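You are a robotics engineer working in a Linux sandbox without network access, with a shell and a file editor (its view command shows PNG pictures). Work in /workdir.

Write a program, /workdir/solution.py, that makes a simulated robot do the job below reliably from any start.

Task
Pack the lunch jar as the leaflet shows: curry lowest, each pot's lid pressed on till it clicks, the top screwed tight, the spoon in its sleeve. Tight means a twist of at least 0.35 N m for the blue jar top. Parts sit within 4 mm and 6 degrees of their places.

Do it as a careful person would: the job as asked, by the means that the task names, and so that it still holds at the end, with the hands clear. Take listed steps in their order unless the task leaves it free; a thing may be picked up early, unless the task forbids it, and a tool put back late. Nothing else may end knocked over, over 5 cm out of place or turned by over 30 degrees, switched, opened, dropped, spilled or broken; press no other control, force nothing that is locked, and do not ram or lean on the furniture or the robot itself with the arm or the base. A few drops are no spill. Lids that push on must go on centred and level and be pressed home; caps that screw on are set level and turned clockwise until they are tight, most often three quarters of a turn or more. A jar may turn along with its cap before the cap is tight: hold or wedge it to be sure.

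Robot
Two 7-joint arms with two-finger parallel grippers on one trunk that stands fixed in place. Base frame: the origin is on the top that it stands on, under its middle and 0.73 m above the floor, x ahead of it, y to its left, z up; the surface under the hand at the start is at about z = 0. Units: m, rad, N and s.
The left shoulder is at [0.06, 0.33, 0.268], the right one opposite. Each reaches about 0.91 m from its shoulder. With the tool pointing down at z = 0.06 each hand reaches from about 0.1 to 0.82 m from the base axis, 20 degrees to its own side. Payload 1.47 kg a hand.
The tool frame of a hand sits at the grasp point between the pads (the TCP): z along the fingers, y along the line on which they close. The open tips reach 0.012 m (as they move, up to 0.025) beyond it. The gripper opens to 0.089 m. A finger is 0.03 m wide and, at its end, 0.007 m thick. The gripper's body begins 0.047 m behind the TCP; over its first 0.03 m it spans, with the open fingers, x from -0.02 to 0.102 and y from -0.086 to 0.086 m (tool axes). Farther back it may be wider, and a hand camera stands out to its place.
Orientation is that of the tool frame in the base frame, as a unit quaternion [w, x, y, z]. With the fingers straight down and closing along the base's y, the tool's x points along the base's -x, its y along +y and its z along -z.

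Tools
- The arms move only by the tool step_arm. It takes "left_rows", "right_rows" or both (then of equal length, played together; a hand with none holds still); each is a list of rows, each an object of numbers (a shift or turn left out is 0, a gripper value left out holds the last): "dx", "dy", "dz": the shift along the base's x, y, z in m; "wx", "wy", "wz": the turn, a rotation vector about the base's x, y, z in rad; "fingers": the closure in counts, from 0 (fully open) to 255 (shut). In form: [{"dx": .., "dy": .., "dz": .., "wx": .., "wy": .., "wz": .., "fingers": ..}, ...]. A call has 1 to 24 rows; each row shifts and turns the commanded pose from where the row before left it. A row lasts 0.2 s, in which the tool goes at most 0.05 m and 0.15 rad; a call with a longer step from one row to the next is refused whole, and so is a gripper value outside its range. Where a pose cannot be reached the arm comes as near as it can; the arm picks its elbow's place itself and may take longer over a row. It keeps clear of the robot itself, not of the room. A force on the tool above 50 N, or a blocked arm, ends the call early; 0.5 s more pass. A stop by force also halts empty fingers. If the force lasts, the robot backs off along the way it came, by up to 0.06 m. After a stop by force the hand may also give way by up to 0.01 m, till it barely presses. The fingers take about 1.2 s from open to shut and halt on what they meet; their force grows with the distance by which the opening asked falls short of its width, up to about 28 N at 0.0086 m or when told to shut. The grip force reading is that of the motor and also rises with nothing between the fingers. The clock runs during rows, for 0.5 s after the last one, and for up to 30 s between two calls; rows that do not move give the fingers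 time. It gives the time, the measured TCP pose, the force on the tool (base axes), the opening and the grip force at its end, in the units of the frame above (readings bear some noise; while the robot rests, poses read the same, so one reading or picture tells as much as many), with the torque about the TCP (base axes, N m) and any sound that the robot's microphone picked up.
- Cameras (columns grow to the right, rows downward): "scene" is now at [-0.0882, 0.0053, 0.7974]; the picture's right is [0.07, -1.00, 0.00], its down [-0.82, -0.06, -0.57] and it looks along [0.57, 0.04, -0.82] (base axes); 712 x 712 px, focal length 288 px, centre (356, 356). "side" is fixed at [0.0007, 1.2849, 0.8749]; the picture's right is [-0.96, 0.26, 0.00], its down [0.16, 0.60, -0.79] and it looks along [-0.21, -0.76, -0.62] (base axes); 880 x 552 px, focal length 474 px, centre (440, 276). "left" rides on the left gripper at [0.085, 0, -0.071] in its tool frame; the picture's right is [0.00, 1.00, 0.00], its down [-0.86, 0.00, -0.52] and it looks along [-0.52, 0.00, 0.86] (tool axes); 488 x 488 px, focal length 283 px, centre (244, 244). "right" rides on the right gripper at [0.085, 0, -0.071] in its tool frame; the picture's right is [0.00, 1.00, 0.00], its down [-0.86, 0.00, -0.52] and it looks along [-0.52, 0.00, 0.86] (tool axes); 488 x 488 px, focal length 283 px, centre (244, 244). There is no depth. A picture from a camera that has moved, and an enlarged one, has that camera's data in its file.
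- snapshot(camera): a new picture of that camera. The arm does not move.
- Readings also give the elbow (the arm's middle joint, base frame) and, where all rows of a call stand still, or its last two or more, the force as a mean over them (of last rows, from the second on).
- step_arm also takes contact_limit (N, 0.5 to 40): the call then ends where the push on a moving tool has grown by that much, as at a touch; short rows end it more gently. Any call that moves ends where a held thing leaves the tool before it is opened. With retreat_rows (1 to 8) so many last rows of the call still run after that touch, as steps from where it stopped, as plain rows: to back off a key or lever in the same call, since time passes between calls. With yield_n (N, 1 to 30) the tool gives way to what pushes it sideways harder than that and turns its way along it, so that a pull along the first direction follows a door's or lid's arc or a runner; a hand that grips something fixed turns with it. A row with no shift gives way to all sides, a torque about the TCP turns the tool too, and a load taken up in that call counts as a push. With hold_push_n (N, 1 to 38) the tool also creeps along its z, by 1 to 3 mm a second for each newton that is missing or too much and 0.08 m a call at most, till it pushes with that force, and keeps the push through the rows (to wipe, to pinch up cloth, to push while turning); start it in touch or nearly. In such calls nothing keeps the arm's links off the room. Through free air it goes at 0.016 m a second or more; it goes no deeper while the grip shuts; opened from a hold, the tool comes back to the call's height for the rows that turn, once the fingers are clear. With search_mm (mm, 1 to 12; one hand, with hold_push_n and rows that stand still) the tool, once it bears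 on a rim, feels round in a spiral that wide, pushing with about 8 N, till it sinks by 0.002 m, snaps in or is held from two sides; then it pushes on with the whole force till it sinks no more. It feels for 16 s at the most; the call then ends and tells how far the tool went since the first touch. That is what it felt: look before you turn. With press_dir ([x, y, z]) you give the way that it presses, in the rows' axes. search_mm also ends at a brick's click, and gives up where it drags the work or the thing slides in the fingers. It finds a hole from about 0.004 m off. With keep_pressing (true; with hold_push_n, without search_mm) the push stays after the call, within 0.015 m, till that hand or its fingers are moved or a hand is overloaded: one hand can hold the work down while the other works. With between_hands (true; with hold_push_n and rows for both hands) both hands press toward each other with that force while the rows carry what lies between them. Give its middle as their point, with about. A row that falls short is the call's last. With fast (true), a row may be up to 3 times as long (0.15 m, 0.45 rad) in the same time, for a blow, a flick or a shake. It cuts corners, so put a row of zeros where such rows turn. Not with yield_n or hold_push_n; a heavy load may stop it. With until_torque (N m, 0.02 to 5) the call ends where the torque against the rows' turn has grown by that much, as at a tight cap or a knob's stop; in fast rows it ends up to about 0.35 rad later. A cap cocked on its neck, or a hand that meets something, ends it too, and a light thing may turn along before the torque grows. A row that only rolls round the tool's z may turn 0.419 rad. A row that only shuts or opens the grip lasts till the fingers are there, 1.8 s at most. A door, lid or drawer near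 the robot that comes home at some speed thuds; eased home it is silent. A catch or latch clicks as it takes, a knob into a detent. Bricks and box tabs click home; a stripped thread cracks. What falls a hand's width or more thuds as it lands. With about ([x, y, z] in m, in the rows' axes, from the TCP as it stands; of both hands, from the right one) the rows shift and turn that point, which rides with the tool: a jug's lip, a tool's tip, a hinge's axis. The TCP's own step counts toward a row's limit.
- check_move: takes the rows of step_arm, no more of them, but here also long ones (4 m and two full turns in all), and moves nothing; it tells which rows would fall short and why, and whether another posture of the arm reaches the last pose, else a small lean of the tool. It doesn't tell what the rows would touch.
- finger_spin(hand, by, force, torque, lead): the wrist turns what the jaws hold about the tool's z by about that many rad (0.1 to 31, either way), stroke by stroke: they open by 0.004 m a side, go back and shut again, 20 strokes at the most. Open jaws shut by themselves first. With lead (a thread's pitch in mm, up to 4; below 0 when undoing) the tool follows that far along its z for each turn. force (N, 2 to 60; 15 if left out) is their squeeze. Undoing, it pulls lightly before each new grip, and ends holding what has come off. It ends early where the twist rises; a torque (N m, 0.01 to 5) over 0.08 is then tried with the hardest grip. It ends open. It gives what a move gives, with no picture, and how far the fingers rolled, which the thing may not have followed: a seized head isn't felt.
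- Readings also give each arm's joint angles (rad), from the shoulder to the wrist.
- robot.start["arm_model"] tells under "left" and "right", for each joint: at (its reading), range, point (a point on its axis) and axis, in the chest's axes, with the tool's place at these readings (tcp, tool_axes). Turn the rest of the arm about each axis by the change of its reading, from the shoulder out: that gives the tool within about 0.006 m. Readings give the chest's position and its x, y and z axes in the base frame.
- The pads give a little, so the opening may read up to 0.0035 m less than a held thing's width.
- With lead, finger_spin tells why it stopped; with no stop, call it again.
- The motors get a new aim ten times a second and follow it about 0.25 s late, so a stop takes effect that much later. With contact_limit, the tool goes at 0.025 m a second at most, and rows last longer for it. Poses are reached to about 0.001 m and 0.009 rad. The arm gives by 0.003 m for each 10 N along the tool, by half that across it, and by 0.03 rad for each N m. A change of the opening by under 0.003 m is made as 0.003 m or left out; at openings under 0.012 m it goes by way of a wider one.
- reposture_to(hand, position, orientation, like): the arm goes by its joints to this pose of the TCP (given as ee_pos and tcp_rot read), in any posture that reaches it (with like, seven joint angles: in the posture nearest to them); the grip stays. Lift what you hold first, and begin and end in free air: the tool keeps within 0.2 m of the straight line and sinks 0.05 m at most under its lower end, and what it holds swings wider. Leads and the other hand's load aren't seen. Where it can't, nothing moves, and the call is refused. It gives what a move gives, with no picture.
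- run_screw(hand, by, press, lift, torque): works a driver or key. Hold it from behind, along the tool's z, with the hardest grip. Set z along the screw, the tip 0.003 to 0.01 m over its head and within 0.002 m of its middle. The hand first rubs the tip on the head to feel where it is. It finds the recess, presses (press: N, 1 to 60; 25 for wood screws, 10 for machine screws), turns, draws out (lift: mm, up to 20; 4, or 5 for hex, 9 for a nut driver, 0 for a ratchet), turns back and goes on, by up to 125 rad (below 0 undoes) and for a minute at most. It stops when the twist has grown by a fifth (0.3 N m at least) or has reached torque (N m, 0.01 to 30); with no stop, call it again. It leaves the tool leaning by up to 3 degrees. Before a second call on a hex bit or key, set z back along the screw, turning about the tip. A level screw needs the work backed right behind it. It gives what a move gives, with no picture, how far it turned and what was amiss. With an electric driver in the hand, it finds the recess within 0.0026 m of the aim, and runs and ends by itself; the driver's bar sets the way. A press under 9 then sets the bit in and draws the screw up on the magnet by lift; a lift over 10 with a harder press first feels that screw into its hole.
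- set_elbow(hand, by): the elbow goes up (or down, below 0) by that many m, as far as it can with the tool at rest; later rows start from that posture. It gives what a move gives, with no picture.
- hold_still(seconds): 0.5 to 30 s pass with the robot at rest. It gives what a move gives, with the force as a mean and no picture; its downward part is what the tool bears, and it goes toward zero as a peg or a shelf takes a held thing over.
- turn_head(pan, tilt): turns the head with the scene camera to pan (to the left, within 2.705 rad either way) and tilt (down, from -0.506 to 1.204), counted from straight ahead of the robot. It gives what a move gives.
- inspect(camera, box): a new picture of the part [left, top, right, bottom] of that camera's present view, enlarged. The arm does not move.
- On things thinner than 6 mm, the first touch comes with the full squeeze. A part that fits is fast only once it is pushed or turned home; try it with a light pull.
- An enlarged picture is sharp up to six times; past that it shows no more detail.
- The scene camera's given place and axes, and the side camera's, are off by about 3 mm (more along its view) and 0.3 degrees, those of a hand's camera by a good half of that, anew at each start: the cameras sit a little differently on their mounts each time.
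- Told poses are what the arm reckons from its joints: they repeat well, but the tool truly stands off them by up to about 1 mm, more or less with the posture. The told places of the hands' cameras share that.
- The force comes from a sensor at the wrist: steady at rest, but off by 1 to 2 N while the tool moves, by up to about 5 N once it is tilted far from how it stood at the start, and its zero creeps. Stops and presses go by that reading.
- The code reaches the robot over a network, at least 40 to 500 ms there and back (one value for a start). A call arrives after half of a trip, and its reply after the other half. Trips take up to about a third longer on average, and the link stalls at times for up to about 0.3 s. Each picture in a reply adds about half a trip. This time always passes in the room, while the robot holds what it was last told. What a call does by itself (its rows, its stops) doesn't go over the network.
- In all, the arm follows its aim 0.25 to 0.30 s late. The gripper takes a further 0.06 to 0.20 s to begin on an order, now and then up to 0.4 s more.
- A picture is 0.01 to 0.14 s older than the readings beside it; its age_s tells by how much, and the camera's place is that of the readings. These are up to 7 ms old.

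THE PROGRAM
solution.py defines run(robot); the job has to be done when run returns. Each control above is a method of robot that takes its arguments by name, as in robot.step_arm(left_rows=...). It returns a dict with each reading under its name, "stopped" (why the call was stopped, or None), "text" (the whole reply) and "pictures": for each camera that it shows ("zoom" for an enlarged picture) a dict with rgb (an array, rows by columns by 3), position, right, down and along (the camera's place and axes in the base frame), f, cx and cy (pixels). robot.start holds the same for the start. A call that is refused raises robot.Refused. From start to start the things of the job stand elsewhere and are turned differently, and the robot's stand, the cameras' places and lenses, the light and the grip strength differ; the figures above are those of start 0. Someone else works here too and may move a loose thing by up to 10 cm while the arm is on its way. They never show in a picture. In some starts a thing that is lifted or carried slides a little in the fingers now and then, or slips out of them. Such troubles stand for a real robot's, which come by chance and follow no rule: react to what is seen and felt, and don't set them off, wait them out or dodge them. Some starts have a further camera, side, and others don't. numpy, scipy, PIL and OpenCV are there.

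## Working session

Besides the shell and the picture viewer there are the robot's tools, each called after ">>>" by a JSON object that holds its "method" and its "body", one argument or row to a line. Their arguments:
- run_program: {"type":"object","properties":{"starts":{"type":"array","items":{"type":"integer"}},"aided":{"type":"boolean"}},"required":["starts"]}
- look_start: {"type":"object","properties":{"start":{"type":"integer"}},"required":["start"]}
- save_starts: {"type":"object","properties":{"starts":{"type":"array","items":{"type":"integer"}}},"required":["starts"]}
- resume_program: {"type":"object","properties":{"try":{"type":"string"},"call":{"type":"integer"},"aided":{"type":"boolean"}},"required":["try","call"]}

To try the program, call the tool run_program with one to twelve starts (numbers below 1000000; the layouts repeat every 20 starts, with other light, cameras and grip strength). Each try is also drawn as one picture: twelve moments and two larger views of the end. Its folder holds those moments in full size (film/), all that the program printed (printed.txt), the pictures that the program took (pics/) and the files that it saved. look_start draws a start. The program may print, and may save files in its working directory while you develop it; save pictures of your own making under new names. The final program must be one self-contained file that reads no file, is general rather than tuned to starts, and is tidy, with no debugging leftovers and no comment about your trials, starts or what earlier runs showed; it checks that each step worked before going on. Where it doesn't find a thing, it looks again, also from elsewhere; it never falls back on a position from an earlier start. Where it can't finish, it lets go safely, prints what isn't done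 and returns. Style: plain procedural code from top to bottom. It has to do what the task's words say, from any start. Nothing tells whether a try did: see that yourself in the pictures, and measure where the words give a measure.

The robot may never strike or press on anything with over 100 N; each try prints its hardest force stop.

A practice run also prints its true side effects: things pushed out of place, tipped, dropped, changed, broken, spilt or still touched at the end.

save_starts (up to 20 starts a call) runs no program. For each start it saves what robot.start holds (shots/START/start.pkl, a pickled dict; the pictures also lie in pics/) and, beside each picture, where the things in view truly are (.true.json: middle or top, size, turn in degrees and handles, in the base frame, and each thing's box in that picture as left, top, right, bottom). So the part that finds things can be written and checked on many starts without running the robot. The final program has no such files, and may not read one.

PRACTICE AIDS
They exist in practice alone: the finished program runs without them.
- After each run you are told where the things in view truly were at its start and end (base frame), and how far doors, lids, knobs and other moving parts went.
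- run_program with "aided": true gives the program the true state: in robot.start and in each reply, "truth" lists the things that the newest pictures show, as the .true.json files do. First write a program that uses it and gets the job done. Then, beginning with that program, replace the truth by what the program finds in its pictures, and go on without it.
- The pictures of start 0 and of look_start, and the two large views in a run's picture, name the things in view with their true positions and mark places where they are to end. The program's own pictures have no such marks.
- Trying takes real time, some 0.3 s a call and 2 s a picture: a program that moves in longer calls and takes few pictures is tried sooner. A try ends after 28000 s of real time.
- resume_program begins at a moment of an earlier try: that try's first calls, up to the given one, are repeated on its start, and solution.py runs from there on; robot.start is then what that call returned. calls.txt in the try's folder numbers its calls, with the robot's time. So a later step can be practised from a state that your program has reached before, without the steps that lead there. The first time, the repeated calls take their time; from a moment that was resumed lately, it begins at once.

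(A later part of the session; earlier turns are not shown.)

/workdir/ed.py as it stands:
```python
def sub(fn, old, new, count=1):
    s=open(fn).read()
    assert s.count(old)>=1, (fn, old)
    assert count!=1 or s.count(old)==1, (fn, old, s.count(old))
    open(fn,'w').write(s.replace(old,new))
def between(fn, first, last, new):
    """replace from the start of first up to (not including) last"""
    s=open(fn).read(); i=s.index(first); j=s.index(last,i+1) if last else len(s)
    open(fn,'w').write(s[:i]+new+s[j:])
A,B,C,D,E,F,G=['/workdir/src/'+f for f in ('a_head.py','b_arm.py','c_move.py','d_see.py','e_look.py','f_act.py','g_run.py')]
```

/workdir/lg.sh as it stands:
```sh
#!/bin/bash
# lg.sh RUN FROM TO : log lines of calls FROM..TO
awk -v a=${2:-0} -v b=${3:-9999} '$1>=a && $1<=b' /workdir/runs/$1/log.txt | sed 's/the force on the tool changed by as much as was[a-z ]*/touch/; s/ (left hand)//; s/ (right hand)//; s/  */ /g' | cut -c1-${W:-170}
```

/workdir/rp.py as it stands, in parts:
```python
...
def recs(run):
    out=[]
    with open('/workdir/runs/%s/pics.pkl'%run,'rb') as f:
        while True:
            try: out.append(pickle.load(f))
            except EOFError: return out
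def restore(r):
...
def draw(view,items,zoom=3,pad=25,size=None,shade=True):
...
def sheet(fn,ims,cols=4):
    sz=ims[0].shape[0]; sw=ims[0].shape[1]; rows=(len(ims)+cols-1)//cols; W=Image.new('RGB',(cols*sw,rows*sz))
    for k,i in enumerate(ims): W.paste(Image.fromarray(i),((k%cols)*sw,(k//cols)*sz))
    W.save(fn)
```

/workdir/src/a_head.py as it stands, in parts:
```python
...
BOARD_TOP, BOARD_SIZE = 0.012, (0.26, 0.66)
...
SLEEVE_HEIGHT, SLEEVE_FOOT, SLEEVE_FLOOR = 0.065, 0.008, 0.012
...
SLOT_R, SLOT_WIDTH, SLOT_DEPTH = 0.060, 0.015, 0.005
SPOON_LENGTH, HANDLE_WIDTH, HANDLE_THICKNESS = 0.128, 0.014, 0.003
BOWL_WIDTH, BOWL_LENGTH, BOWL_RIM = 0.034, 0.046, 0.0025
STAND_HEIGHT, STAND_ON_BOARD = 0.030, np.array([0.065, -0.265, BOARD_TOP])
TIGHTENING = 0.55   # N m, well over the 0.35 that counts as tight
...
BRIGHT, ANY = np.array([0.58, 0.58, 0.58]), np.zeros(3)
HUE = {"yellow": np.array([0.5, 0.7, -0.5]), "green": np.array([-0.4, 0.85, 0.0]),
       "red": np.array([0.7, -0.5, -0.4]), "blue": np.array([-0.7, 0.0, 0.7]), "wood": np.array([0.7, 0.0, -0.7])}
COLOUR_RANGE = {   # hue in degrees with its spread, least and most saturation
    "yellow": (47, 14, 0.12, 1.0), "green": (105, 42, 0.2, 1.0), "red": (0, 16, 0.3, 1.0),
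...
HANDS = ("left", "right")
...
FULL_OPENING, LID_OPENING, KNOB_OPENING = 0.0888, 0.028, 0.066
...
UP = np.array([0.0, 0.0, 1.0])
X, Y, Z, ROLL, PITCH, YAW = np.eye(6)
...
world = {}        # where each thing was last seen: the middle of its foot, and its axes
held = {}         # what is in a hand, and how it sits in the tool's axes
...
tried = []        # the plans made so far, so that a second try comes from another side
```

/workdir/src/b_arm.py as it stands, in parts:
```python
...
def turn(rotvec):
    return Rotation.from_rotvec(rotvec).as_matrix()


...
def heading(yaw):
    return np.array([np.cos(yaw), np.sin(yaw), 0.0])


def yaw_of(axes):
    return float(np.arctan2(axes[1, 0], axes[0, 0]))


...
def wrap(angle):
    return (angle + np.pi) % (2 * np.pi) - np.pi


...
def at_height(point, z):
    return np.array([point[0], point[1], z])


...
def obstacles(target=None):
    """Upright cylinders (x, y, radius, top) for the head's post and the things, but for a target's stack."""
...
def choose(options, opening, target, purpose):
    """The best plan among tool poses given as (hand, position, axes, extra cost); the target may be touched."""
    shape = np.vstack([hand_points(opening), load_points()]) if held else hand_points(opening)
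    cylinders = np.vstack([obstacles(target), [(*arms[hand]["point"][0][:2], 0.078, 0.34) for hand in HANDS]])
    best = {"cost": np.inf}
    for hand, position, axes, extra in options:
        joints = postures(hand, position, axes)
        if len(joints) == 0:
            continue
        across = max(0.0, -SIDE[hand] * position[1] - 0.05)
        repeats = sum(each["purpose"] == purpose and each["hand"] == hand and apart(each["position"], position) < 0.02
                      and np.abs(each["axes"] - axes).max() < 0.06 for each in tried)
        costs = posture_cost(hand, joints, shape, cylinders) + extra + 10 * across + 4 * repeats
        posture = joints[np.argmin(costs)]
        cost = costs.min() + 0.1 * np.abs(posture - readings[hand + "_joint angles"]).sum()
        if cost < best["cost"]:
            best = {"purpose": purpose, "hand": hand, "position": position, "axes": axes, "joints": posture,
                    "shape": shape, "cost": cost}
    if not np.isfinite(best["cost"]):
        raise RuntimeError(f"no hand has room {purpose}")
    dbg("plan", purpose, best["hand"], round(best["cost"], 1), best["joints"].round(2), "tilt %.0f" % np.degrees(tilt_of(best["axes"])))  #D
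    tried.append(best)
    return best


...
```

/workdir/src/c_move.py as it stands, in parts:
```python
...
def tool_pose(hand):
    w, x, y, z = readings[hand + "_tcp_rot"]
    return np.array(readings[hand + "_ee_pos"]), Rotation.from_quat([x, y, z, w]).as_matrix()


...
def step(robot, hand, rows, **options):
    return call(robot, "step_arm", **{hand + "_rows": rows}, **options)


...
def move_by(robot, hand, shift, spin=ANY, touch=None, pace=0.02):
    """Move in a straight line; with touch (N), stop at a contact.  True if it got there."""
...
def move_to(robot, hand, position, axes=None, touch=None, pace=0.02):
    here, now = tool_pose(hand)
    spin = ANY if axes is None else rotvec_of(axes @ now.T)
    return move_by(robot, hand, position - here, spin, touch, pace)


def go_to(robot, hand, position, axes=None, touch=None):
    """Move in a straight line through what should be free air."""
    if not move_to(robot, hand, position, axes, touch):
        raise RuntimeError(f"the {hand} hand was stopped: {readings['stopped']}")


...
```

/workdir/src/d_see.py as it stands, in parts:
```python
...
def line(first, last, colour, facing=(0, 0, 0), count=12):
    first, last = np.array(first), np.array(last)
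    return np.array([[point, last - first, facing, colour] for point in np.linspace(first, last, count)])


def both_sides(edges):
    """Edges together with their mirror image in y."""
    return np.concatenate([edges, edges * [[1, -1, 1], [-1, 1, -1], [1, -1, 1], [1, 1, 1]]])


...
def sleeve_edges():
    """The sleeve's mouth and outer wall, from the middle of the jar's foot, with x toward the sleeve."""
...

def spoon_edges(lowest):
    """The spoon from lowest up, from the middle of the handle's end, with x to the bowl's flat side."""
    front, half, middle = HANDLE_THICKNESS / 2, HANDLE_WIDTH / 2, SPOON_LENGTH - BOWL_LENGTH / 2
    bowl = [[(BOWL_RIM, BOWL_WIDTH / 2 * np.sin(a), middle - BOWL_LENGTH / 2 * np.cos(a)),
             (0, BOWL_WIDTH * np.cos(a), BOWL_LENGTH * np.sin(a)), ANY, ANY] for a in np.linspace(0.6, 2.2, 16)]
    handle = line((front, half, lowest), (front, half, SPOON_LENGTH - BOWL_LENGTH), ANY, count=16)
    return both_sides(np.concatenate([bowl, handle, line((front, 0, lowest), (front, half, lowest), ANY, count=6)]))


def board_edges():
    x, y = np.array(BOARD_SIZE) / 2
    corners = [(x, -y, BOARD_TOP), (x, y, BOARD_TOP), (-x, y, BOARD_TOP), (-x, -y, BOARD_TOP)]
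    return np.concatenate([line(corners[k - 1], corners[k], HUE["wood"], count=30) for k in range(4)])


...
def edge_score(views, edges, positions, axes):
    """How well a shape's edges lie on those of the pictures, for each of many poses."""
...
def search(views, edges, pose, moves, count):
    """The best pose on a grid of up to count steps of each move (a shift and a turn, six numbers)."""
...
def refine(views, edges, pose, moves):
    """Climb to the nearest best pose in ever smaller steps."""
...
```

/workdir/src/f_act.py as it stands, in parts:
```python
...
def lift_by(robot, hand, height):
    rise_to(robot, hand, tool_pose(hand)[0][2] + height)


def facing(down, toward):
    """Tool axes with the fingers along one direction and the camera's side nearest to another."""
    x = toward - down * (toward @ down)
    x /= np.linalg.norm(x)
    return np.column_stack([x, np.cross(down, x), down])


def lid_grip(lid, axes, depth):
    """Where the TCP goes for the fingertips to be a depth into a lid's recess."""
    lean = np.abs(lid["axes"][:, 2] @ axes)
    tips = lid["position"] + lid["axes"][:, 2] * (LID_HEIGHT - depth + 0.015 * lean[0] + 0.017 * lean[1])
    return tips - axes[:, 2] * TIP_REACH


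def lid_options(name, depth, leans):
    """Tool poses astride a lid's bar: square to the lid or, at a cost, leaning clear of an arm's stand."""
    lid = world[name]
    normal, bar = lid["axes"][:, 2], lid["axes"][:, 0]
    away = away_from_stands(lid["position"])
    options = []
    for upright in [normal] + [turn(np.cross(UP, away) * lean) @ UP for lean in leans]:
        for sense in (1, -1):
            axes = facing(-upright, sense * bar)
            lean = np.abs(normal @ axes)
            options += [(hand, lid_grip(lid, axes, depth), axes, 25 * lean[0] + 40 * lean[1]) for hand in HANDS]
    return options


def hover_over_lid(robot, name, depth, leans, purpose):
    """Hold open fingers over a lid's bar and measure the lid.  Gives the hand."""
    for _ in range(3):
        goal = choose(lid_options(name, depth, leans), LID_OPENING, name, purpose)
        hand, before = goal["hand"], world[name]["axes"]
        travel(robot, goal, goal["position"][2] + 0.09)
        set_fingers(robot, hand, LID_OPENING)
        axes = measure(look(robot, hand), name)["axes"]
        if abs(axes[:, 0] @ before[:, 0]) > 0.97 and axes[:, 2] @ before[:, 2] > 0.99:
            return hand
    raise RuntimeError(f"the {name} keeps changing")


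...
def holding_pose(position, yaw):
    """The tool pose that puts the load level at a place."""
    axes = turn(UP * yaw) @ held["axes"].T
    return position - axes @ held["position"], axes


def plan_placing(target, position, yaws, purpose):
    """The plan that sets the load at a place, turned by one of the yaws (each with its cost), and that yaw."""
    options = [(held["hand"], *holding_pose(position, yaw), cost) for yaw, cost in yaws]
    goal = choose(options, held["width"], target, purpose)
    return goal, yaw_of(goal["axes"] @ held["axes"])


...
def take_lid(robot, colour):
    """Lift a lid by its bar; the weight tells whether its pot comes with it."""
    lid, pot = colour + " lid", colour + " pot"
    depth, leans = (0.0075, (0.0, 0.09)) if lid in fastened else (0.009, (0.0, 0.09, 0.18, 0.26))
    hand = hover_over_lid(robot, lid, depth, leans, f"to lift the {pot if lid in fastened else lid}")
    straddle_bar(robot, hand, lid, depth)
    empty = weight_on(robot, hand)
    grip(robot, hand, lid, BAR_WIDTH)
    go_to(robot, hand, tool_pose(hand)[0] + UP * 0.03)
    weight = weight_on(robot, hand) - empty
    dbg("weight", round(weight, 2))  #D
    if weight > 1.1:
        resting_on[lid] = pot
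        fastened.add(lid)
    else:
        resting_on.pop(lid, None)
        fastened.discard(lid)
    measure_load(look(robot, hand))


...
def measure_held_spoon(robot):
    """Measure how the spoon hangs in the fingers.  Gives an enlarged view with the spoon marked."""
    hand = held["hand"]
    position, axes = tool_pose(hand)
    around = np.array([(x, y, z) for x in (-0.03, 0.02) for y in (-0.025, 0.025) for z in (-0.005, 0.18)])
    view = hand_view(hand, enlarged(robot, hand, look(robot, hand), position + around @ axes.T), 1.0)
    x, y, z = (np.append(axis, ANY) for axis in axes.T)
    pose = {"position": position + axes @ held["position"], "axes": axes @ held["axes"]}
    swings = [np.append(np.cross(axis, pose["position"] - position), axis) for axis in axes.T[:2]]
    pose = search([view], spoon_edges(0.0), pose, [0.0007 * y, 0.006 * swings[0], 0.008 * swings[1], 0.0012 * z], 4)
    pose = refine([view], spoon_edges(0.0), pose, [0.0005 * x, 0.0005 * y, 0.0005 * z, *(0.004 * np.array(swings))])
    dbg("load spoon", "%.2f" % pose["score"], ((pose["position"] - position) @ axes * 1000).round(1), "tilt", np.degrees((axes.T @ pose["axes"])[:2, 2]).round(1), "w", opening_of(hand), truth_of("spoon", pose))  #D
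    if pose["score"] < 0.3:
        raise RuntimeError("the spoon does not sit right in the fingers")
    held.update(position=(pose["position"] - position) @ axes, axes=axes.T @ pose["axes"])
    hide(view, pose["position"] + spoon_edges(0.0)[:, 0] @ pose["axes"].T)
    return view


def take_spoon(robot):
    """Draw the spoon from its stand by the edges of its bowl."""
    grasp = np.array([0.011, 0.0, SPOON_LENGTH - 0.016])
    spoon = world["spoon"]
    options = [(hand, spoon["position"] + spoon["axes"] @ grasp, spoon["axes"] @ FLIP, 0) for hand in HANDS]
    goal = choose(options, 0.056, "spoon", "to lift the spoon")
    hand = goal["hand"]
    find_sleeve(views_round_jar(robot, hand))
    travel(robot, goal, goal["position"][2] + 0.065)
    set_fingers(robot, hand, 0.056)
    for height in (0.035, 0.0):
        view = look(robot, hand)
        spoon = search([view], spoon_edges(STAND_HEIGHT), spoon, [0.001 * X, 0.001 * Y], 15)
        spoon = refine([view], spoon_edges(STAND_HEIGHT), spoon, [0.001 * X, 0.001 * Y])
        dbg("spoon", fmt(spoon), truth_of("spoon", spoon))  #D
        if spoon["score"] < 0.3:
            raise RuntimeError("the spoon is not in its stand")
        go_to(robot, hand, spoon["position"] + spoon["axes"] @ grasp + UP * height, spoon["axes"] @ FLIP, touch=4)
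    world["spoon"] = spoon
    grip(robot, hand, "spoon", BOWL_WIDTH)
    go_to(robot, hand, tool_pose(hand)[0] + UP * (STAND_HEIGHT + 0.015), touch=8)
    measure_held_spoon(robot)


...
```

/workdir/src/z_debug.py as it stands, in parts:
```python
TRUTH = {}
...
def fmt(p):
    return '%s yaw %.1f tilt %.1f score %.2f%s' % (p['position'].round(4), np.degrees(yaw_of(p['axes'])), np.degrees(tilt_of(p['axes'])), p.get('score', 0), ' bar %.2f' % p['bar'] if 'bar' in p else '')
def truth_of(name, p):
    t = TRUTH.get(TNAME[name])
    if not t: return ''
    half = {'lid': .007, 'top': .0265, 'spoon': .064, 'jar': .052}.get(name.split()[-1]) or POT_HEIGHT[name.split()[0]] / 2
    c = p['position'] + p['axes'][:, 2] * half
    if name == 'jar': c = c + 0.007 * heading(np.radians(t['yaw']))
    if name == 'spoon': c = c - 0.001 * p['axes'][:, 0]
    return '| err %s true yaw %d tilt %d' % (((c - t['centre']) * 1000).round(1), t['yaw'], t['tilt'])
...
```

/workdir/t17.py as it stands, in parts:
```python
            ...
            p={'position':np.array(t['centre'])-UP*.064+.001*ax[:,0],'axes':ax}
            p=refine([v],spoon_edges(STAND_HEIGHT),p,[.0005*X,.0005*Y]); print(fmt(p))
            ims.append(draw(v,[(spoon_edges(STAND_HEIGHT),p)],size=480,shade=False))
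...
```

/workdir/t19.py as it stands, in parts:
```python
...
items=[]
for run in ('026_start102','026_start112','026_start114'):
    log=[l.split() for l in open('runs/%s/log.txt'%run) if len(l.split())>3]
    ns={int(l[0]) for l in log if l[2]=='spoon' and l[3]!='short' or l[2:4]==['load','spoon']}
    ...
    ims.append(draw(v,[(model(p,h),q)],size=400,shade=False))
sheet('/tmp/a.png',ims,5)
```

View /workdir/start0/pics/000_scene.png

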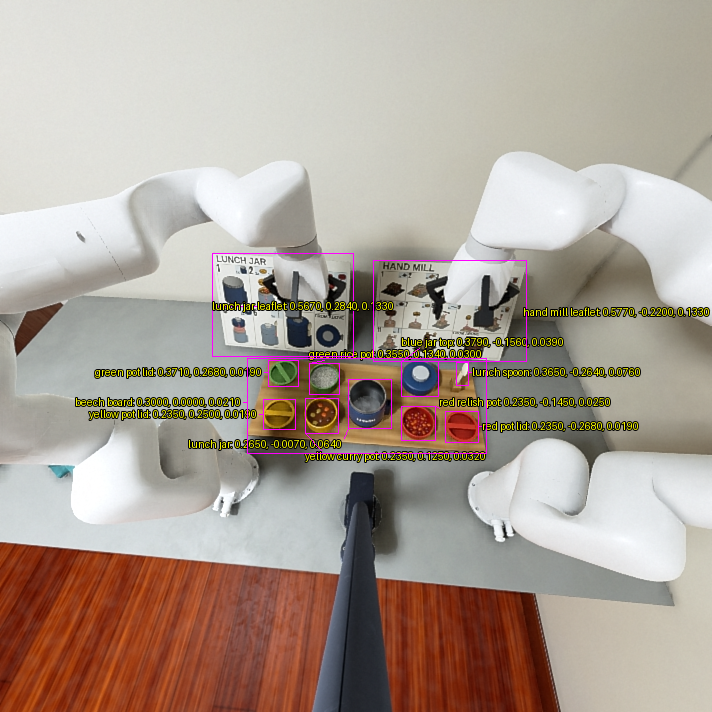

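```bash
cd /workdir && cat > /tmp/e1.py <<'EOF'
from ed import *
between(F,'def lid_options','def hover_over_lid','''def lid_options(name, depth, leans):
    """Tool poses astride a lid's bar: square to the lid or, at a cost, leaning clear of what stands near it."""
    lid = world[name]
    normal, bar = lid["axes"][:, 2], lid["axes"][:, 0]
    leaning = [turn(heading(yaw_of(lid["axes"]) + k * np.pi / 4) * lean) @ normal for lean in leans for k in range(8)]
    options = []
    for upright in [normal] + leaning:
        for sense in (1, -1):
            axes = facing(-upright, sense * bar)
            lean = np.abs(normal @ axes)
            options += [(hand, lid_grip(lid, axes, depth), axes, 25 * lean[0] + 40 * lean[1]) for hand in HANDS]
    return options


''')
sub(B,'''    for hand, position, axes, extra in options:
        joints = postures''','''    for hand, position, axes, extra in sorted(options, key=lambda option: option[3]):
        if extra > best["cost"]:
            break
        joints = postures''')
sub(F,'''(0.0075, (0.0, 0.09)) if lid in fastened else (0.009, (0.0, 0.09, 0.18, 0.26))''','''(0.0075, (0.09, 0.18)) if lid in fastened else (0.009, (0.09, 0.18, 0.27, 0.36))''')
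sub(F,'''choose(options, held["width"], target, purpose)''','''choose(options, held["width"] + 0.016, target, purpose)''')
EOF
python /tmp/e1.py; cat > t20.py <<'EOF'
from rp import *
R=[r for r in recs('026_start0') if r['n']==144][0]; restore(R)
t=time.time()
g=choose(lid_options('red lid',.009,(0.09,.18,.27,.36)),LID_OPENING,'red lid','x'); print(g['position'],g['axes'],time.time()-t)
# random placements
rng=np.random.default_rng(0); res=[]
def dbg(*a): pass
R=[r for r in recs('026_start0') if r['n']<20][-1]
for name in ('red lid','yellow lid','green lid'):
  for k in range(40):
    restore(R); tried.clear()
    while True:
        p=world[name]['position']+rng.uniform(.03,.1)*heading(rng.uniform(0,7))
        o=obstacles(name)
        if (np.hypot(o[:,0]-p[0],o[:,1]-p[1])-o[:,2]).min()>.048 and abs(p[0]-.3)<.11 and abs(p[1])<.31: break
    world[name]={'position':p,'axes':turn(UP*rng.uniform(0,7))}
    t=time.time()
    try:
        g=choose(lid_options(name,.009,(0.09,.18,.27,.36)),LID_OPENING,name,'x'); l=np.abs(g['axes'][2]); res.append((name,p[:2],l[:2].round(2),round(g['cost'],1),round(time.time()-t,1)))
    except RuntimeError: res.append((name,p[:2],None))
for r in res:
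    if r[2] is None or r[2].max()>0.01: print(r)
print(len(res))
EOF
python t20.py
```

```text
plan x left 12.8 [ 1.24  0.74  0.    1.54 -0.23  0.8  -0.22] tilt 10
[ 0.2936 -0.2637  0.0437] [[-0.0469 -0.9828  0.1788]
 [-0.9989  0.0461 -0.0084]
 [ 0.     -0.179  -0.9838]] 0.8074507713317871
plan x left 4.0 [ 1.24  0.75  0.    1.51 -0.    0.88  0.65] tilt 0
plan x left 3.3 [ 1.25  0.79  0.    1.44 -0.    0.91 -1.66] tilt 0
plan x left 2.2 [ 1.25  0.68  0.    1.64 -0.    0.82 -0.34] tilt 0
plan x left 7.4 [ 1.23  0.68  0.    1.63 -0.12  0.86 -1.25] tilt 5
plan x left 5.7 [ 1.15  0.89  0.2   1.29 -0.19  0.98 -1.22] tilt 0
plan x right 14.8 [-0.8  -0.76  0.8   3.1   0.82  1.14  0.1 ] tilt 21
plan x right 7.1 [ 0.46 -0.37 -0.2   3.03 -0.32  0.52  2.11] tilt 5
plan x right 4.5 [ 0.42 -0.31  0.    3.    0.    0.45 -2.27] tilt 0
plan x right 5.3 [-0.16 -0.49  0.4   3.11  0.38  0.52  1.39] tilt 0
plan x left 5.4 [ 1.01  0.72  0.4   1.63 -0.35  0.86 -0.2 ] tilt 0
plan x left 5.7 [ 1.05  0.86  0.4   1.4  -0.37  0.96  0.48] tilt 0
plan x left 3.5 [ 1.18  0.85  0.2   1.35 -0.18  0.96  1.63] tilt 0
plan x left 7.9 [ 1.22  0.72  0.    1.57 -0.12  0.86 -1.48] tilt 5
plan x right 3.8 [-0.36 -0.62  0.8   3.11  0.77  0.65  2.64] tilt 0
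plan x left 8.5 [ 1.19  0.83  0.2   1.39 -0.07  0.96  1.33] tilt 5
plan x left 6.3 [ 1.15  0.86  0.2   1.34 -0.18  0.96 -1.64] tilt 0
plan x left 9.4 [ 1.26  0.78  0.    1.47 -0.23  0.91 -1.44] tilt 10
plan x right 4.3 [ 0.25 -0.39  0.2   3.06  0.17  0.47  2.  ] tilt 0
plan x right 7.4 [ 0.59 -0.37 -0.2   3.04 -0.36  0.46 -1.56] tilt 5
plan x right 4.9 [ 0.13 -0.46  0.2   3.11  0.19  0.49  0.74] tilt 0
plan x right 6.4 [ 0.36 -0.23  0.    2.9   0.03  0.56  0.14] tilt 5
plan x left 5.1 [ 1.01  0.7   0.4   1.67 -0.34  0.84  1.65] tilt 0
plan x left 7.9 [ 1.17  0.76  0.2   1.51 -0.07  0.85  1.88] tilt 5
plan x left 4.8 [ 1.23  0.7   0.    1.6  -0.    0.84 -1.05] tilt 0
plan x left 4.6 [ 1.13  0.84  0.2   1.37 -0.18  0.95 -1.21] tilt 0
plan x left 10.2 [ 1.15  0.74  0.2   1.59 -0.01  0.69 -0.77] tilt 10
plan x left 4.3 [ 1.01  0.69  0.4   1.68 -0.34  0.84  2.  ] tilt 0
plan x right 7.1 [ 0.76 -0.34 -0.4   3.02 -0.49  0.41 -1.95] tilt 5
plan x left 3.1 [ 1.23  0.71  0.    1.58 -0.    0.85 -2.11] tilt 0
plan x left 3.8 [ 1.17  0.89  0.2   1.28 -0.19  0.99  0.49] tilt 0
plan x left 6.1 [ 1.05  0.85  0.4   1.4  -0.37  0.96 -0.22] tilt 0
plan x right 4.9 [-0.02 -0.44  0.2   3.1   0.18  0.49  2.07] tilt 0
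plan x left 3.8 [ 1.25  0.81  0.    1.4  -0.    0.93  0.78] tilt 0
plan x right 4.7 [ 0.28 -0.41  0.2   3.07  0.17  0.47  1.12] tilt 0
plan x left 15.8 [ 1.16  0.86  0.2   1.33 -0.47  1.08  0.47] tilt 15
plan x right 4.5 [-0.06 -0.37  0.2   3.05  0.16  0.46  2.54] tilt 0
plan x right 3.4 [-0.53 -0.77  1.    3.11  0.97  0.79  1.8 ] tilt 0
plan x left 3.6 [ 1.01  0.71  0.4   1.66 -0.34  0.85  2.07] tilt 0
plan x right 3.8 [ 0.07 -0.48  0.4   3.1   0.37  0.52  1.59] tilt 0
plan x left 2.9 [ 1.15  0.88  0.2   1.29 -0.19  0.98  0.2 ] tilt 0
plan x left 1.9 [ 0.25 -0.41  0.2   3.08  0.17  0.48  1.09] tilt 0
plan x right 3.1 [ 1.14  0.88  0.2   1.3  -0.19  0.98 -0.21] tilt 0
plan x right 8.2 [ 1.19  0.83  0.2   1.37 -0.09  1.    1.05] tilt 5
plan x right 4.2 [ 0.99  0.64  0.4   1.76 -0.33  0.8   1.38] tilt 0
plan x left 2.3 [ 0.37 -0.42  0.    3.09 -0.    0.47 -0.39] tilt 0
plan x right 3.7 [ 1.16  0.8   0.2   1.44 -0.18  0.92  0.53] tilt 0
plan x right 6.2 [ 1.18  0.78  0.2   1.48 -0.18  0.9   2.71] tilt 0
plan x left 1.8 [ 0.3  -0.39  0.2   3.06  0.17  0.47  1.29] tilt 0
plan x left 2.1 [ 0.21 -0.47  0.2   3.12  0.19  0.5   1.14] tilt 0
plan x left 2.5 [-0.13 -0.53  0.6   3.11  0.57  0.56  0.66] tilt 0
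plan x right 6.1 [ 1.02  0.77  0.4   1.54 -0.36  0.9   1.05] tilt 0
plan x left 2.9 [ 0.16 -0.46  0.2   3.11  0.19  0.49  1.31] tilt 0
plan x left 2.7 [ 0.16 -0.45  0.2   3.1   0.18  0.49  0.85] tilt 0
plan x right 5.1 [ 1.17  0.75  0.2   1.53 -0.18  0.88  0.77] tilt 0
plan x left 1.7 [ 0.58 -0.38 -0.2   3.06 -0.17  0.47 -1.39] tilt 0
plan x left 1.9 [ 0.65 -0.41 -0.2   3.08 -0.17  0.48 -1.33] tilt 0
plan x right 6.2 [ 1.07  0.89  0.4   1.33 -0.37  0.99 -0.06] tilt 0
plan x left 2.2 [ 0.52 -0.5  -0.4   3.12 -0.38  0.52 -1.08] tilt 0
plan x left 2.8 [ 0.95 -1.01 -1.2   3.1  -1.18  1.02 -0.4 ] tilt 0
plan x left 2.8 [ 0.9  -1.01 -1.2   3.1  -1.18  1.03  0.71] tilt 0
plan x left 2.5 [-0.28 -0.64  0.8   3.12  0.78  0.66  0.15] tilt 0
plan x right 2.4 [ 1.14  0.61  0.2   1.78 -0.16  0.77  0.08] tilt 0
plan x left 2.9 [ 0.49 -0.46  0.    3.12 -0.    0.49 -0.04] tilt 0
plan x right 10.2 [ 1.19  0.89  0.2   1.28 -0.09  1.04  2.57] tilt 5
plan x right 10.4 [ 1.19  0.97  0.2   1.11 -0.06  1.22  0.66] tilt 10
plan x right 5.8 [ 1.18  0.8   0.2   1.45 -0.18  0.92  0.55] tilt 0
plan x left 1.9 [ 0.34 -0.44  0.    3.1  -0.    0.48  0.23] tilt 0
plan x left 2.8 [ 0.95 -1.   -1.2   3.1  -1.17  1.02 -0.84] tilt 0
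plan x left 2.8 [ 0.5  -0.42  0.    3.09 -0.    0.47  0.3 ] tilt 0
plan x right 5.3 [ 1.17  0.8   0.2   1.44 -0.18  0.92  2.59] tilt 0
plan x right 3.1 [ 1.17  0.86  0.2   1.33 -0.18  0.97 -0.01] tilt 0
plan x left 1.8 [ 0.39 -0.38  0.    3.06 -0.    0.46 -0.86] tilt 0
plan x left 2.9 [ 0.98 -1.01 -1.2   3.1  -1.18  1.02 -1.35] tilt 0
plan x right 2.4 [ 1.15  0.61  0.2   1.76 -0.16  0.78  0.27] tilt 0
plan x right 9.6 [ 1.17  0.76  0.2   1.5  -0.06  0.91 -0.21] tilt 5
plan x left 2.3 [ 0.79 -0.61 -0.8   3.1  -0.76  0.64 -0.13] tilt 0
plan x left 2.3 [ 1.05 -0.62 -0.8   3.11 -0.77  0.64 -0.54] tilt 0
plan x left 3.0 [ 0.25 -0.46 -0.2   3.11 -0.19  0.49 -1.36] tilt 0
plan x right 2.8 [ 1.13  0.79  0.2   1.45 -0.18  0.91  1.58] tilt 0
plan x left 2.3 [-0.21 -0.55  0.6   3.12  0.58  0.57 -0.34] tilt 0
plan x left 0.4 [ 0.28 -0.02  0.    2.71 -0.    0.45 -1.32] tilt 0
plan x left 2.0 [ 0.31 -0.05  0.    2.75 -0.    0.44 -0.34] tilt 0
plan x left 0.4 [ 0.09 -0.09  0.    2.79 -0.    0.44 -1.35] tilt 0
plan x left 1.7 [-0.97  0.07  1.2   2.65 -0.15  0.47 -2.76] tilt 0
plan x left 1.0 [ 0.13 -0.27  0.    2.97 -0.    0.44  0.45] tilt 0
plan x left 1.9 [-1.25  0.17  1.4   2.65 -0.37  0.49 -2.73] tilt 0
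plan x left 0.5 [ 0.17  0.    0.    2.69 -0.    0.46 -0.93] tilt 0
plan x left 0.6 [ 0.25 -0.01  0.    2.7  -0.    0.45 -2.7 ] tilt 0
plan x left 0.7 [ 0.14 -0.22  0.    2.92 -0.    0.44 -0.34] tilt 0
plan x left 1.0 [ 0.33 -0.02 -0.2   2.71 -0.01  0.45 -2.8 ] tilt 0
plan x left 0.3 [ 0.11 -0.01  0.    2.7  -0.    0.45 -1.02] tilt 0
plan x left 2.7 [ 0.29  0.01  0.    2.68 -0.    0.46 -2.94] tilt 0
plan x left 0.3 [ 0.32 -0.12  0.    2.82 -0.    0.44 -0.93] tilt 0
plan x left 0.5 [ 0.28 -0.2   0.    2.9  -0.    0.43 -0.1 ] tilt 0
plan x left 0.3 [ 0.26  0.    0.    2.68 -0.    0.46 -0.98] tilt 0
plan x left 0.3 [ 0.21  0.01  0.    2.67 -0.    0.46 -1.13] tilt 0
plan x left 0.4 [ 0.28  0.01  0.    2.67 -0.    0.46 -0.7 ] tilt 0
plan x left 2.1 [ 0.32 -0.    0.    2.69 -0.    0.46 -0.05] tilt 0
plan x left 0.9 [ 0.16  0.    0.    2.68 -0.    0.46  2.44] tilt 0
plan x left 0.6 [ 0.08 -0.18  0.    2.89 -0.    0.43  1.1 ] tilt 0
plan x left 0.4 [ 0.32  0.    0.    2.68 -0.    0.46  1.32] tilt 0
plan x left 1.7 [ 0.33 -0.12  0.    2.83 -0.    0.44  0.43] tilt 0
plan x left 0.4 [ 0.08 -0.06  0.    2.76 -0.    0.44 -0.59] tilt 0
plan x left 0.4 [ 0.16 -0.02  0.    2.71 -0.    0.45 -1.31] tilt 0
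plan x left 0.9 [ 0.14 -0.25  0.    2.96 -0.    0.44  0.44] tilt 0
plan x left 0.7 [ 0.16 -0.21  0.    2.92 -0.    0.43 -0.7 ] tilt 0
plan x left 1.3 [ 0.24 -0.23  0.    2.94 -0.    0.44  0.91] tilt 0
plan x left 0.6 [ 0.16 -0.19  0.    2.9  -0.    0.43 -0.65] tilt 0
plan x left 1.7 [ 1.42 -0.17 -1.4   2.72 -0.37  0.48 -2.7 ] tilt 0
plan x left 0.3 [ 0.09 -0.08  0.    2.78 -0.    0.44 -0.78] tilt 0
plan x left 0.4 [ 0.28 -0.15  0.    2.86 -0.    0.43 -1.52] tilt 0
plan x left 0.3 [ 0.29 -0.1   0.    2.81 -0.    0.44 -0.75] tilt 0
plan x left 1.7 [ 0.25 -0.23  0.    2.93 -0.    0.44  1.19] tilt 0
plan x left 1.0 [ 0.29  0.02  0.    2.66 -0.    0.46 -0.64] tilt 0
plan x left 0.3 [ 0.08 -0.13  0.    2.83 -0.    0.44 -0.58] tilt 0
plan x left 0.3 [ 0.1  -0.07  0.    2.77 -0.    0.44 -0.99] tilt 0
plan x left 1.9 [-1.23 -0.15  1.4   2.72  0.33  0.47  2.71] tilt 0
plan x left 1.9 [ 0.36 -0.18  0.    2.88 -0.    0.43  0.74] tilt 0
plan x left 0.4 [ 0.31 -0.1   0.    2.8  -0.    0.44  1.52] tilt 0
plan x left 0.4 [ 0.32 -0.18  0.    2.88 -0.    0.43 -0.56] tilt 0
('red lid', array([ 0.2758, -0.2314]), array([0.09, 0.  ]), np.float64(7.4), 0.5)
('red lid', array([ 0.1963, -0.3096]), array([0.35, 0.  ]), np.float64(14.8), 0.9)
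('red lid', array([ 0.2896, -0.2708]), array([0.09, 0.  ]), np.float64(7.1), 0.4)
('red lid', array([ 0.2883, -0.2443]), array([0.09, 0.  ]), np.float64(7.9), 0.5)
('red lid', array([ 0.193 , -0.2966]), array([0.09, 0.  ]), np.float64(8.5), 0.6)
('red lid', array([ 0.2905, -0.2628]), array([0.18, 0.  ]), np.float64(9.4), 0.6)
('red lid', array([ 0.2869, -0.2342]), array([0.09, 0.  ]), np.float64(7.4), 0.4)
('red lid', array([ 0.3022, -0.2362]), array([0.09, 0.  ]), np.float64(6.4), 0.3)
('red lid', array([ 0.1949, -0.2903]), array([0.09, 0.  ]), np.float64(7.9), 0.4)
('red lid', array([ 0.2052, -0.3022]), array([0.18, 0.  ]), np.float64(10.2), 0.6)
('red lid', array([ 0.2983, -0.2213]), array([0.09, 0.  ]), np.float64(7.1), 0.4)
('red lid', array([ 0.2907, -0.2678]), array([0.  , 0.27]), np.float64(15.8), 0.9)
('yellow lid', array([0.1954, 0.2926]), array([0.09, 0.  ]), np.float64(8.2), 0.4)
('yellow lid', array([0.2056, 0.3027]), array([0.  , 0.09]), np.float64(10.2), 0.6)
('yellow lid', array([0.2045, 0.2974]), array([0.18, 0.  ]), np.float64(10.4), 0.6)
('yellow lid', array([0.1968, 0.2789]), array([0.  , 0.09]), np.float64(9.6), 0.6)
120
```

```bash
cd /workdir && cat > /tmp/e2.py <<'EOF'
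from ed import *
between(D,'def spoon_edges','def board_edges','''def spoon_edges(lowest=0.0, colour=ANY):
    """The spoon from lowest up, from the middle of the handle's end, with x to the bowl's flat side."""
    front, half, middle = HANDLE_THICKNESS / 2, HANDLE_WIDTH / 2, SPOON_LENGTH - BOWL_LENGTH / 2
    bowl = [[(BOWL_RIM, BOWL_WIDTH / 2 * np.sin(a), middle - BOWL_LENGTH / 2 * np.cos(a)),
             (0, BOWL_WIDTH * np.cos(a), BOWL_LENGTH * np.sin(a)), ANY, colour] for a in np.linspace(0.55, 3.05, 24)]
    handle = line((front, half, lowest), (front, half, SPOON_LENGTH - BOWL_LENGTH), colour, count=16)
    return both_sides(np.concatenate([bowl, handle, line((front, 0, lowest), (front, half, lowest), colour, count=6)]))


def standing_spoon_edges():
    """The spoon together with the front of its stand."""
    x, y, z = STAND_SIZE * [0.5, 0.5, 1]
    stand = [line((x, 0, z), (x, y, z), ANY, count=8), line((x, y, z), (-x, y, z), ANY, count=8),
             line((x, y, 0), (x, y, z), ANY, count=6), line((x, 0, 0), (x, y, 0), ANY, count=6)]
    return np.concatenate([spoon_edges(z, HUE["pale"]), both_sides(np.concatenate(stand))])


''')
sub(A,'STAND_HEIGHT, STAND_ON_BOARD = 0.030, np.array','STAND_SIZE, STAND_ON_BOARD = np.array([0.023, 0.036, 0.029]), np.array')
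between(A,'HUE = {','COLOUR_RANGE','''HUE = {"yellow": np.array([0.5, 0.7, -0.5]), "green": np.array([-0.4, 0.85, 0.0]), "red": np.array([0.7, -0.5, -0.4]),
       "blue": np.array([-0.7, 0.0, 0.7]), "wood": np.array([0.7, 0.0, -0.7]), "pale": np.array([-0.3, 0.1, 0.95])}
''')
s=open(F).read().replace('spoon_edges(0.0)','spoon_edges()').replace('spoon_edges(STAND_HEIGHT)','standing_spoon_edges()').replace('(STAND_HEIGHT + 0.015)','(STAND_SIZE[2] + 0.015)')
open(F,'w').write(s)
EOF
python /tmp/e2.py; ./lg.sh 026_start102 250 300; cat > /tmp/p.py <<'EOF'
def look_at_sleeve(robot, hand, yaw, height):
    jar = world["jar"]
    mouth = jar["position"] + jar["axes"] @ [SLOT_R, 0, SLEEVE_HEIGHT]
    go_to(robot, hand, *holding_pose(mouth + UP * height, yaw), touch=3)
    view = measure_held_spoon(robot)
    jar = search([view], sleeve_edges(), jar, [0.0005 * X, 0.0005 * Y], 12)
    jar = refine([view], sleeve_edges(), jar, [0.0005 * X, 0.0005 * Y])
    dbg("sleeve", fmt(jar), truth_of("jar", jar))
    world["jar"] = jar
    return jar["position"] + jar["axes"] @ [SLOT_R, 0, SLEEVE_HEIGHT]
def tip(hand, mouth):
    p, a = tool_pose(hand)
    return ((p + a @ held["position"] - mouth) @ world["jar"]["axes"] * 1000).round(1)
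def probe(robot):
    hand = held["hand"]; jar = world["jar"]; yaw = yaw_of(jar["axes"])
    for off in ((0,0),(.002,0),(-.002,0),(0,.002),(-.0015,-.0015)):
        mouth = look_at_sleeve(robot, hand, yaw, 0.022)
        aim = mouth + jar["axes"] @ [*off, 0]
        move_to(robot, hand, *holding_pose(aim + UP * 0.004, yaw), touch=2, pace=0.003)
        dbg("OFF", off, tip(hand, mouth))
        move_by(robot, hand, -UP * 0.012, touch=1.5, pace=0.001)
        dbg("touch", tip(hand, mouth))
        if tip(hand, mouth)[2] > -5:
            r = step(robot, hand, [{}] * 4, hold_push_n=2, search_mm=3)
            dbg("search", tip(hand, mouth), [l for l in r["text"].split("\n") if "touch" in l or "search" in l], r[hand + "_wrist_force"])
        lift_by(robot, hand, 0.018 - tip(hand, mouth)[2] / 1000)
    look_at_sleeve(robot, hand, yaw, 0.022)
EOF
python probe.py 026_start102 270 /tmp/p.py
```

```text
252 425s sleeve [0.3142 0.0515 0.012 ] yaw -92.0 tilt 0.0 score 0.35 | err [-0.1 -0.5 -0. ] true yaw -92 tilt 0
255 428s spoon [ 0.4155 -0.2144 0.012 ] yaw -89.9 tilt 0.0 score 0.32 | err [0.5 0.6 0. ] true yaw -90 tilt 0
257 430s spoon [ 0.4148 -0.2156 0.012 ] yaw -89.9 tilt 0.0 score 0.33 | err [-0.2 -0.6 0. ] true yaw -90 tilt 0
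262 437s load spoon 0.44 [ -8.7 -0.1 113.3] tilt [-2. 0.2] w 0.0335 | err [ 0.3 0.8 -1.2] true yaw -90 tilt 0
262 437s plan to place the spoon right 0.3 [ 0.88 -0.12 0. 2.46 0.03 0.77 2.46] tilt 2
267 445s load spoon 0.66 [-10.9 -0.1 112.8] tilt [-0. 0.3] w 0.0335 | err [-0.6 0.7 -0. ] true yaw -92 tilt 2
267 445s sleeve [0.3143 0.0523 0.012 ] yaw -92.0 tilt 0.0 score 0.69 | err [ 0.1 0.3 -0. ] true yaw -92 tilt 0
270 447s load spoon 0.68 [-11.1 0. 112.3] tilt [0.2 0.2] w 0.0335 | err [-0.7 0.9 -0.2] true yaw -92 tilt 0
270 447s sleeve [0.3143 0.0525 0.012 ] yaw -92.0 tilt 0.0 score 0.59 | err [ 0.1 0.5 -0. ] true yaw -92 tilt 0
271 449s off [-0.4 0.3 2.9]
272 451s step_arm ['stopped in row 5: touch'] [0.3126, -0.018, 0.1887] [0.8, 0.5, 0.0] 0.0335
275 452s load spoon 0.66 [-10.8 0.1 112.9] tilt [-0. 0.1] w 0.0335 | err [ 0.2 0.9 -0.5] true yaw -92 tilt 0
275 452s sleeve [0.3144 0.0519 0.012 ] yaw -92.0 tilt 0.0 score 0.70 | err [ 0.2 -0.1 -0. ] true yaw -92 tilt 0
276 454s off [1.2 0.2 2.3]
278 461s step_arm ['stopped in row 16: touch'] [0.3131, -0.0182, 0.1389] [2.4, 1.6, -0.9] 0.0328
278 461s spoon short 0.001 [ 0.3131 -0.0182 0.1389]
state from picture 270
```

>>> {"method": "resume_program", "body": {
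  "try": "026_start102",
  "call": 270,
  "aided": true
}}

```text
start 102: the program ran to its end; ended at 529 s after 37 calls; force stops 0; side effects: jar spoon is still touched; picture: runs/028_start102/film.png
truly, at the start (base frame, m): lunch jar middle [0.315, 0.043, 0.064], turned -90.0 degrees; yellow curry pot middle [0.285, 0.175, 0.032], turned -90.0 degrees; green rice pot middle [0.442, 0.078, 0.03], turned -24.0 degrees; red relish pot middle [0.285, -0.095, 0.025], turned -90.0 degrees; lunch spoon middle [0.415, -0.214, 0.076], turned -90.0 degrees; yellow pot lid middle [0.23, 0.286, 0.019], turned -170.0 degrees; green pot lid middle [0.457, 0.282, 0.019], turned 90.0 degrees; red pot lid middle [0.207, -0.223, 0.016], turned -79.0 degrees; blue jar top middle [0.439, -0.121, 0.039], turned -171.0 degrees; lunch jar leaflet middle [0.629, 0.314, 0.133], turned -90.0 degrees; beech board middle [0.35, 0.05, 0.021], turned -90.0 degrees; hand mill leaflet middle [0.627, -0.17, 0.133], turned -90.0 degrees
truly, at the end (base frame, m): lunch jar middle [0.314, 0.045, 0.064], turned -92.0 degrees; lunch spoon middle [0.313, -0.007, 0.163], turned -92.0 degrees; blue jar top middle [0.314, 0.052, 0.131], turned -137.0 degrees; beech board middle [0.35, 0.05, 0.021], turned -90.0 degrees; hand mill leaflet middle [0.627, -0.17, 0.133], turned -90.0 degrees
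```

```bash
cd /workdir && W=330 ./lg.sh $(ls runs | tail -1) | grep -v step_arm
```

```text
273 448s load spoon 0.68 [-11.1 -0. 112.1] tilt [0.3 0.2] w 0.0335 | err [ 0.4 -0.1 -0.4] true yaw -92 tilt 0
273 448s sleeve [0.3146 0.0519 0.012 ] yaw -92.0 tilt 0.0 score 0.71 | err [ 0.4 -0.1 -0. ] true yaw -92 tilt 0
274 451s OFF (0, 0) [ 0.1 -0.4 4.2]
275 454s touch [-0.4 0.1 -8.4]
279 456s load spoon 0.67 [-10.7 0.6 112.8] tilt [-0. 0.1] w 0.0335 | err [-0.5 0.1 -0.6] true yaw -92 tilt 0
279 456s sleeve [0.3145 0.052 0.012 ] yaw -92.0 tilt 0.0 score 0.71 | err [ 0.2 0. -0. ] true yaw -92 tilt 0
280 459s OFF (0.002, 0) [ 2.6 -1.2 3.2]
281 461s touch [ 2. -1.1 -1. ]
282 474s search [ 2.3 -1.2 -50. ] [] [1.0, 0.6, 0.2]
286 476s load spoon 0.68 [-13. -0.3 112.5] tilt [1.2 0.3] w 0.0335 | err [ 0.2 0.6 -0.5] true yaw -92 tilt 1
286 476s sleeve [0.3145 0.0519 0.012 ] yaw -92.0 tilt 0.0 score 0.70 | err [ 0.3 -0.1 -0. ] true yaw -92 tilt 0
287 479s OFF (-0.002, 0) [-2.2 0.5 3.7]
288 481s touch [-2.4 0.7 0.7]
289 493s search [ -0.2 -0.4 -45.4] ['the right tool went since the first touch: [0.0001, -0.002, -0.0462]'] [1.1, 0.4, 0.3]
293 495s load spoon 0.67 [-11.9 -0.8 111.9] tilt [0.6 0.3] w 0.0335 | err [-0.4 -0.1 -0.1] true yaw -92 tilt 1
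293 495s sleeve [0.3145 0.0522 0.012 ] yaw -92.0 tilt 0.0 score 0.71 | err [ 0.3 0.2 -0. ] true yaw -92 tilt 0
294 498s OFF (0, 0.002) [-0.2 2.1 3.3]
295 500s touch [-0.8 2.2 0.7]
296 509s search [ 1.4 1.4 -44.1] ['the right tool went since the first touch: [-0.0007, -0.0011, -0.0446]'] [1.0, 0.4, 0.4]
300 511s load spoon 0.67 [-11.7 0.1 112.1] tilt [0.7 0.2] w 0.0335 | err [-0.5 0.3 0.4] true yaw -92 tilt 1
300 511s sleeve [0.3144 0.052 0.012 ] yaw -92.0 tilt 0.0 score 0.74 | err [ 0.2 0. -0. ] true yaw -92 tilt 0
301 514s OFF (-0.0015, -0.0015) [-1.7 -2.1 3.6]
302 516s touch [-2.4 -1.9 1. ]
303 526s search [ 0.4 -0.9 -45.2] ['the right tool went since the first touch: [0.0009, -0.0019, -0.0463]'] [1.1, 0.2, 0.5]
307 529s load spoon 0.67 [-11. 0.4 112.6] tilt [0.3 0.3] w 0.0335 | err [-0.4 0.4 -0.1] true yaw -92 tilt 1
307 529s sleeve [0.3144 0.0522 0.012 ] yaw -92.0 tilt 0.0 score 0.75 | err [ 0.2 0.2 -0. ] true yaw -92 tilt 0
```

```bash
cd /workdir && grep -h " sleeve " runs/02[1-6]*/log.txt | awk '{print $1,$2,$(NF-13),$(NF-12),$0}' | sed 's/.*yaw \(-\?[0-9.]*\) tilt 0.0 score \([0-9.]*\).*true yaw \(-\?[0-9]*\).*/\1 \2 \3/' | tr '\n' ';'; cat > t21.py <<'EOF'
import rp
from rp import *
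rp.dbg=lambda *a:None
ims=[]
for run in ('026_start102','026_start112','026_start114'):
    R=recs(run); log=[l.split() for l in open('runs/%s/log.txt'%run)]
    ns=[int(l[0]) for l in log if len(l)>3 and l[2]=='sleeve']
    for n in (ns[0],ns[2]):
        rs=[r for r in R if r['n']<=n][-3:]
        views=[restore(r) for r in rs]
        jar=world['jar']
        if n==ns[0]:
            jar={'position':at_height(np.array(TRUTH['lunch jar']['centre'])-0.007*heading(np.radians(TRUTH['lunch jar']['yaw'])),BOARD_TOP),'axes':np.eye(3)}
        p=search(views,sleeve_edges(),jar,[0.015*YAW],210)
        sc=edge_score(views,sleeve_edges(),np.tile(jar['position'],(360,1)),turn(UP*np.radians(np.arange(360))[:,None]))
        d=np.abs(wrap(np.radians(np.arange(360))-yaw_of(p['axes'])))
        print(run,n,'%.2f'%p['score'],'second %.2f'%sc[d>.35].max(),['%.2f'%edge_score([v],sleeve_edges(),p['position'][None],p['axes'])[0] for v in views])
        if n!=ns[0]:
            for v in views: 
                e=sleeve_edges().copy(); e[:,2]=0
                ims.append(draw(v,[(e,p)],size=330,pad=50))
sheet('/tmp/a.png',ims,3)
EOF
python t21.py
```

```text
-90.2 0.42 -90;-90.2 0.49 -90;-90.2 0.44 -90;-90.2 0.56 -90;179.5 0.68 179;179.5 0.67 179;-90.2 0.40 -90;-90.2 0.46 -90;-89.4 0.55 -90;-90.2 0.49 -90;179.5 0.68 179;178.7 0.66 179;-90.2 0.42 -90;-90.2 0.48 -90;-90.2 0.49 -90;-90.2 0.51 -90;-90.2 0.41 -90;-90.2 0.54 -90;-92.0 0.35 -92;-92.0 0.69 -92;-92.0 0.59 -92;-92.0 0.70 -92;179.5 0.71 179;178.7 0.67 179;176.1 0.69 176;176.1 0.80 176;176.1 0.78 176;-90.2 0.48 -90;-90.2 0.45 -90;-87.7 0.46 -88;-89.4 0.41 -88;026_start102 15 0.24 second 0.23 ['0.00', '0.00', '0.24']
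026_start102 252 0.35 second 0.22 ['0.00', '0.00', '0.35']
026_start112 12 0.68 second 0.22 ['0.68', '0.00', '0.00']
026_start112 277 0.69 second 0.25 ['0.69', '0.00', '0.00']
026_start114 12 0.22 second 0.20 ['0.00', '0.22', '0.00']
026_start114 266 0.46 second 0.23 ['0.00', '0.00', '0.46']
```

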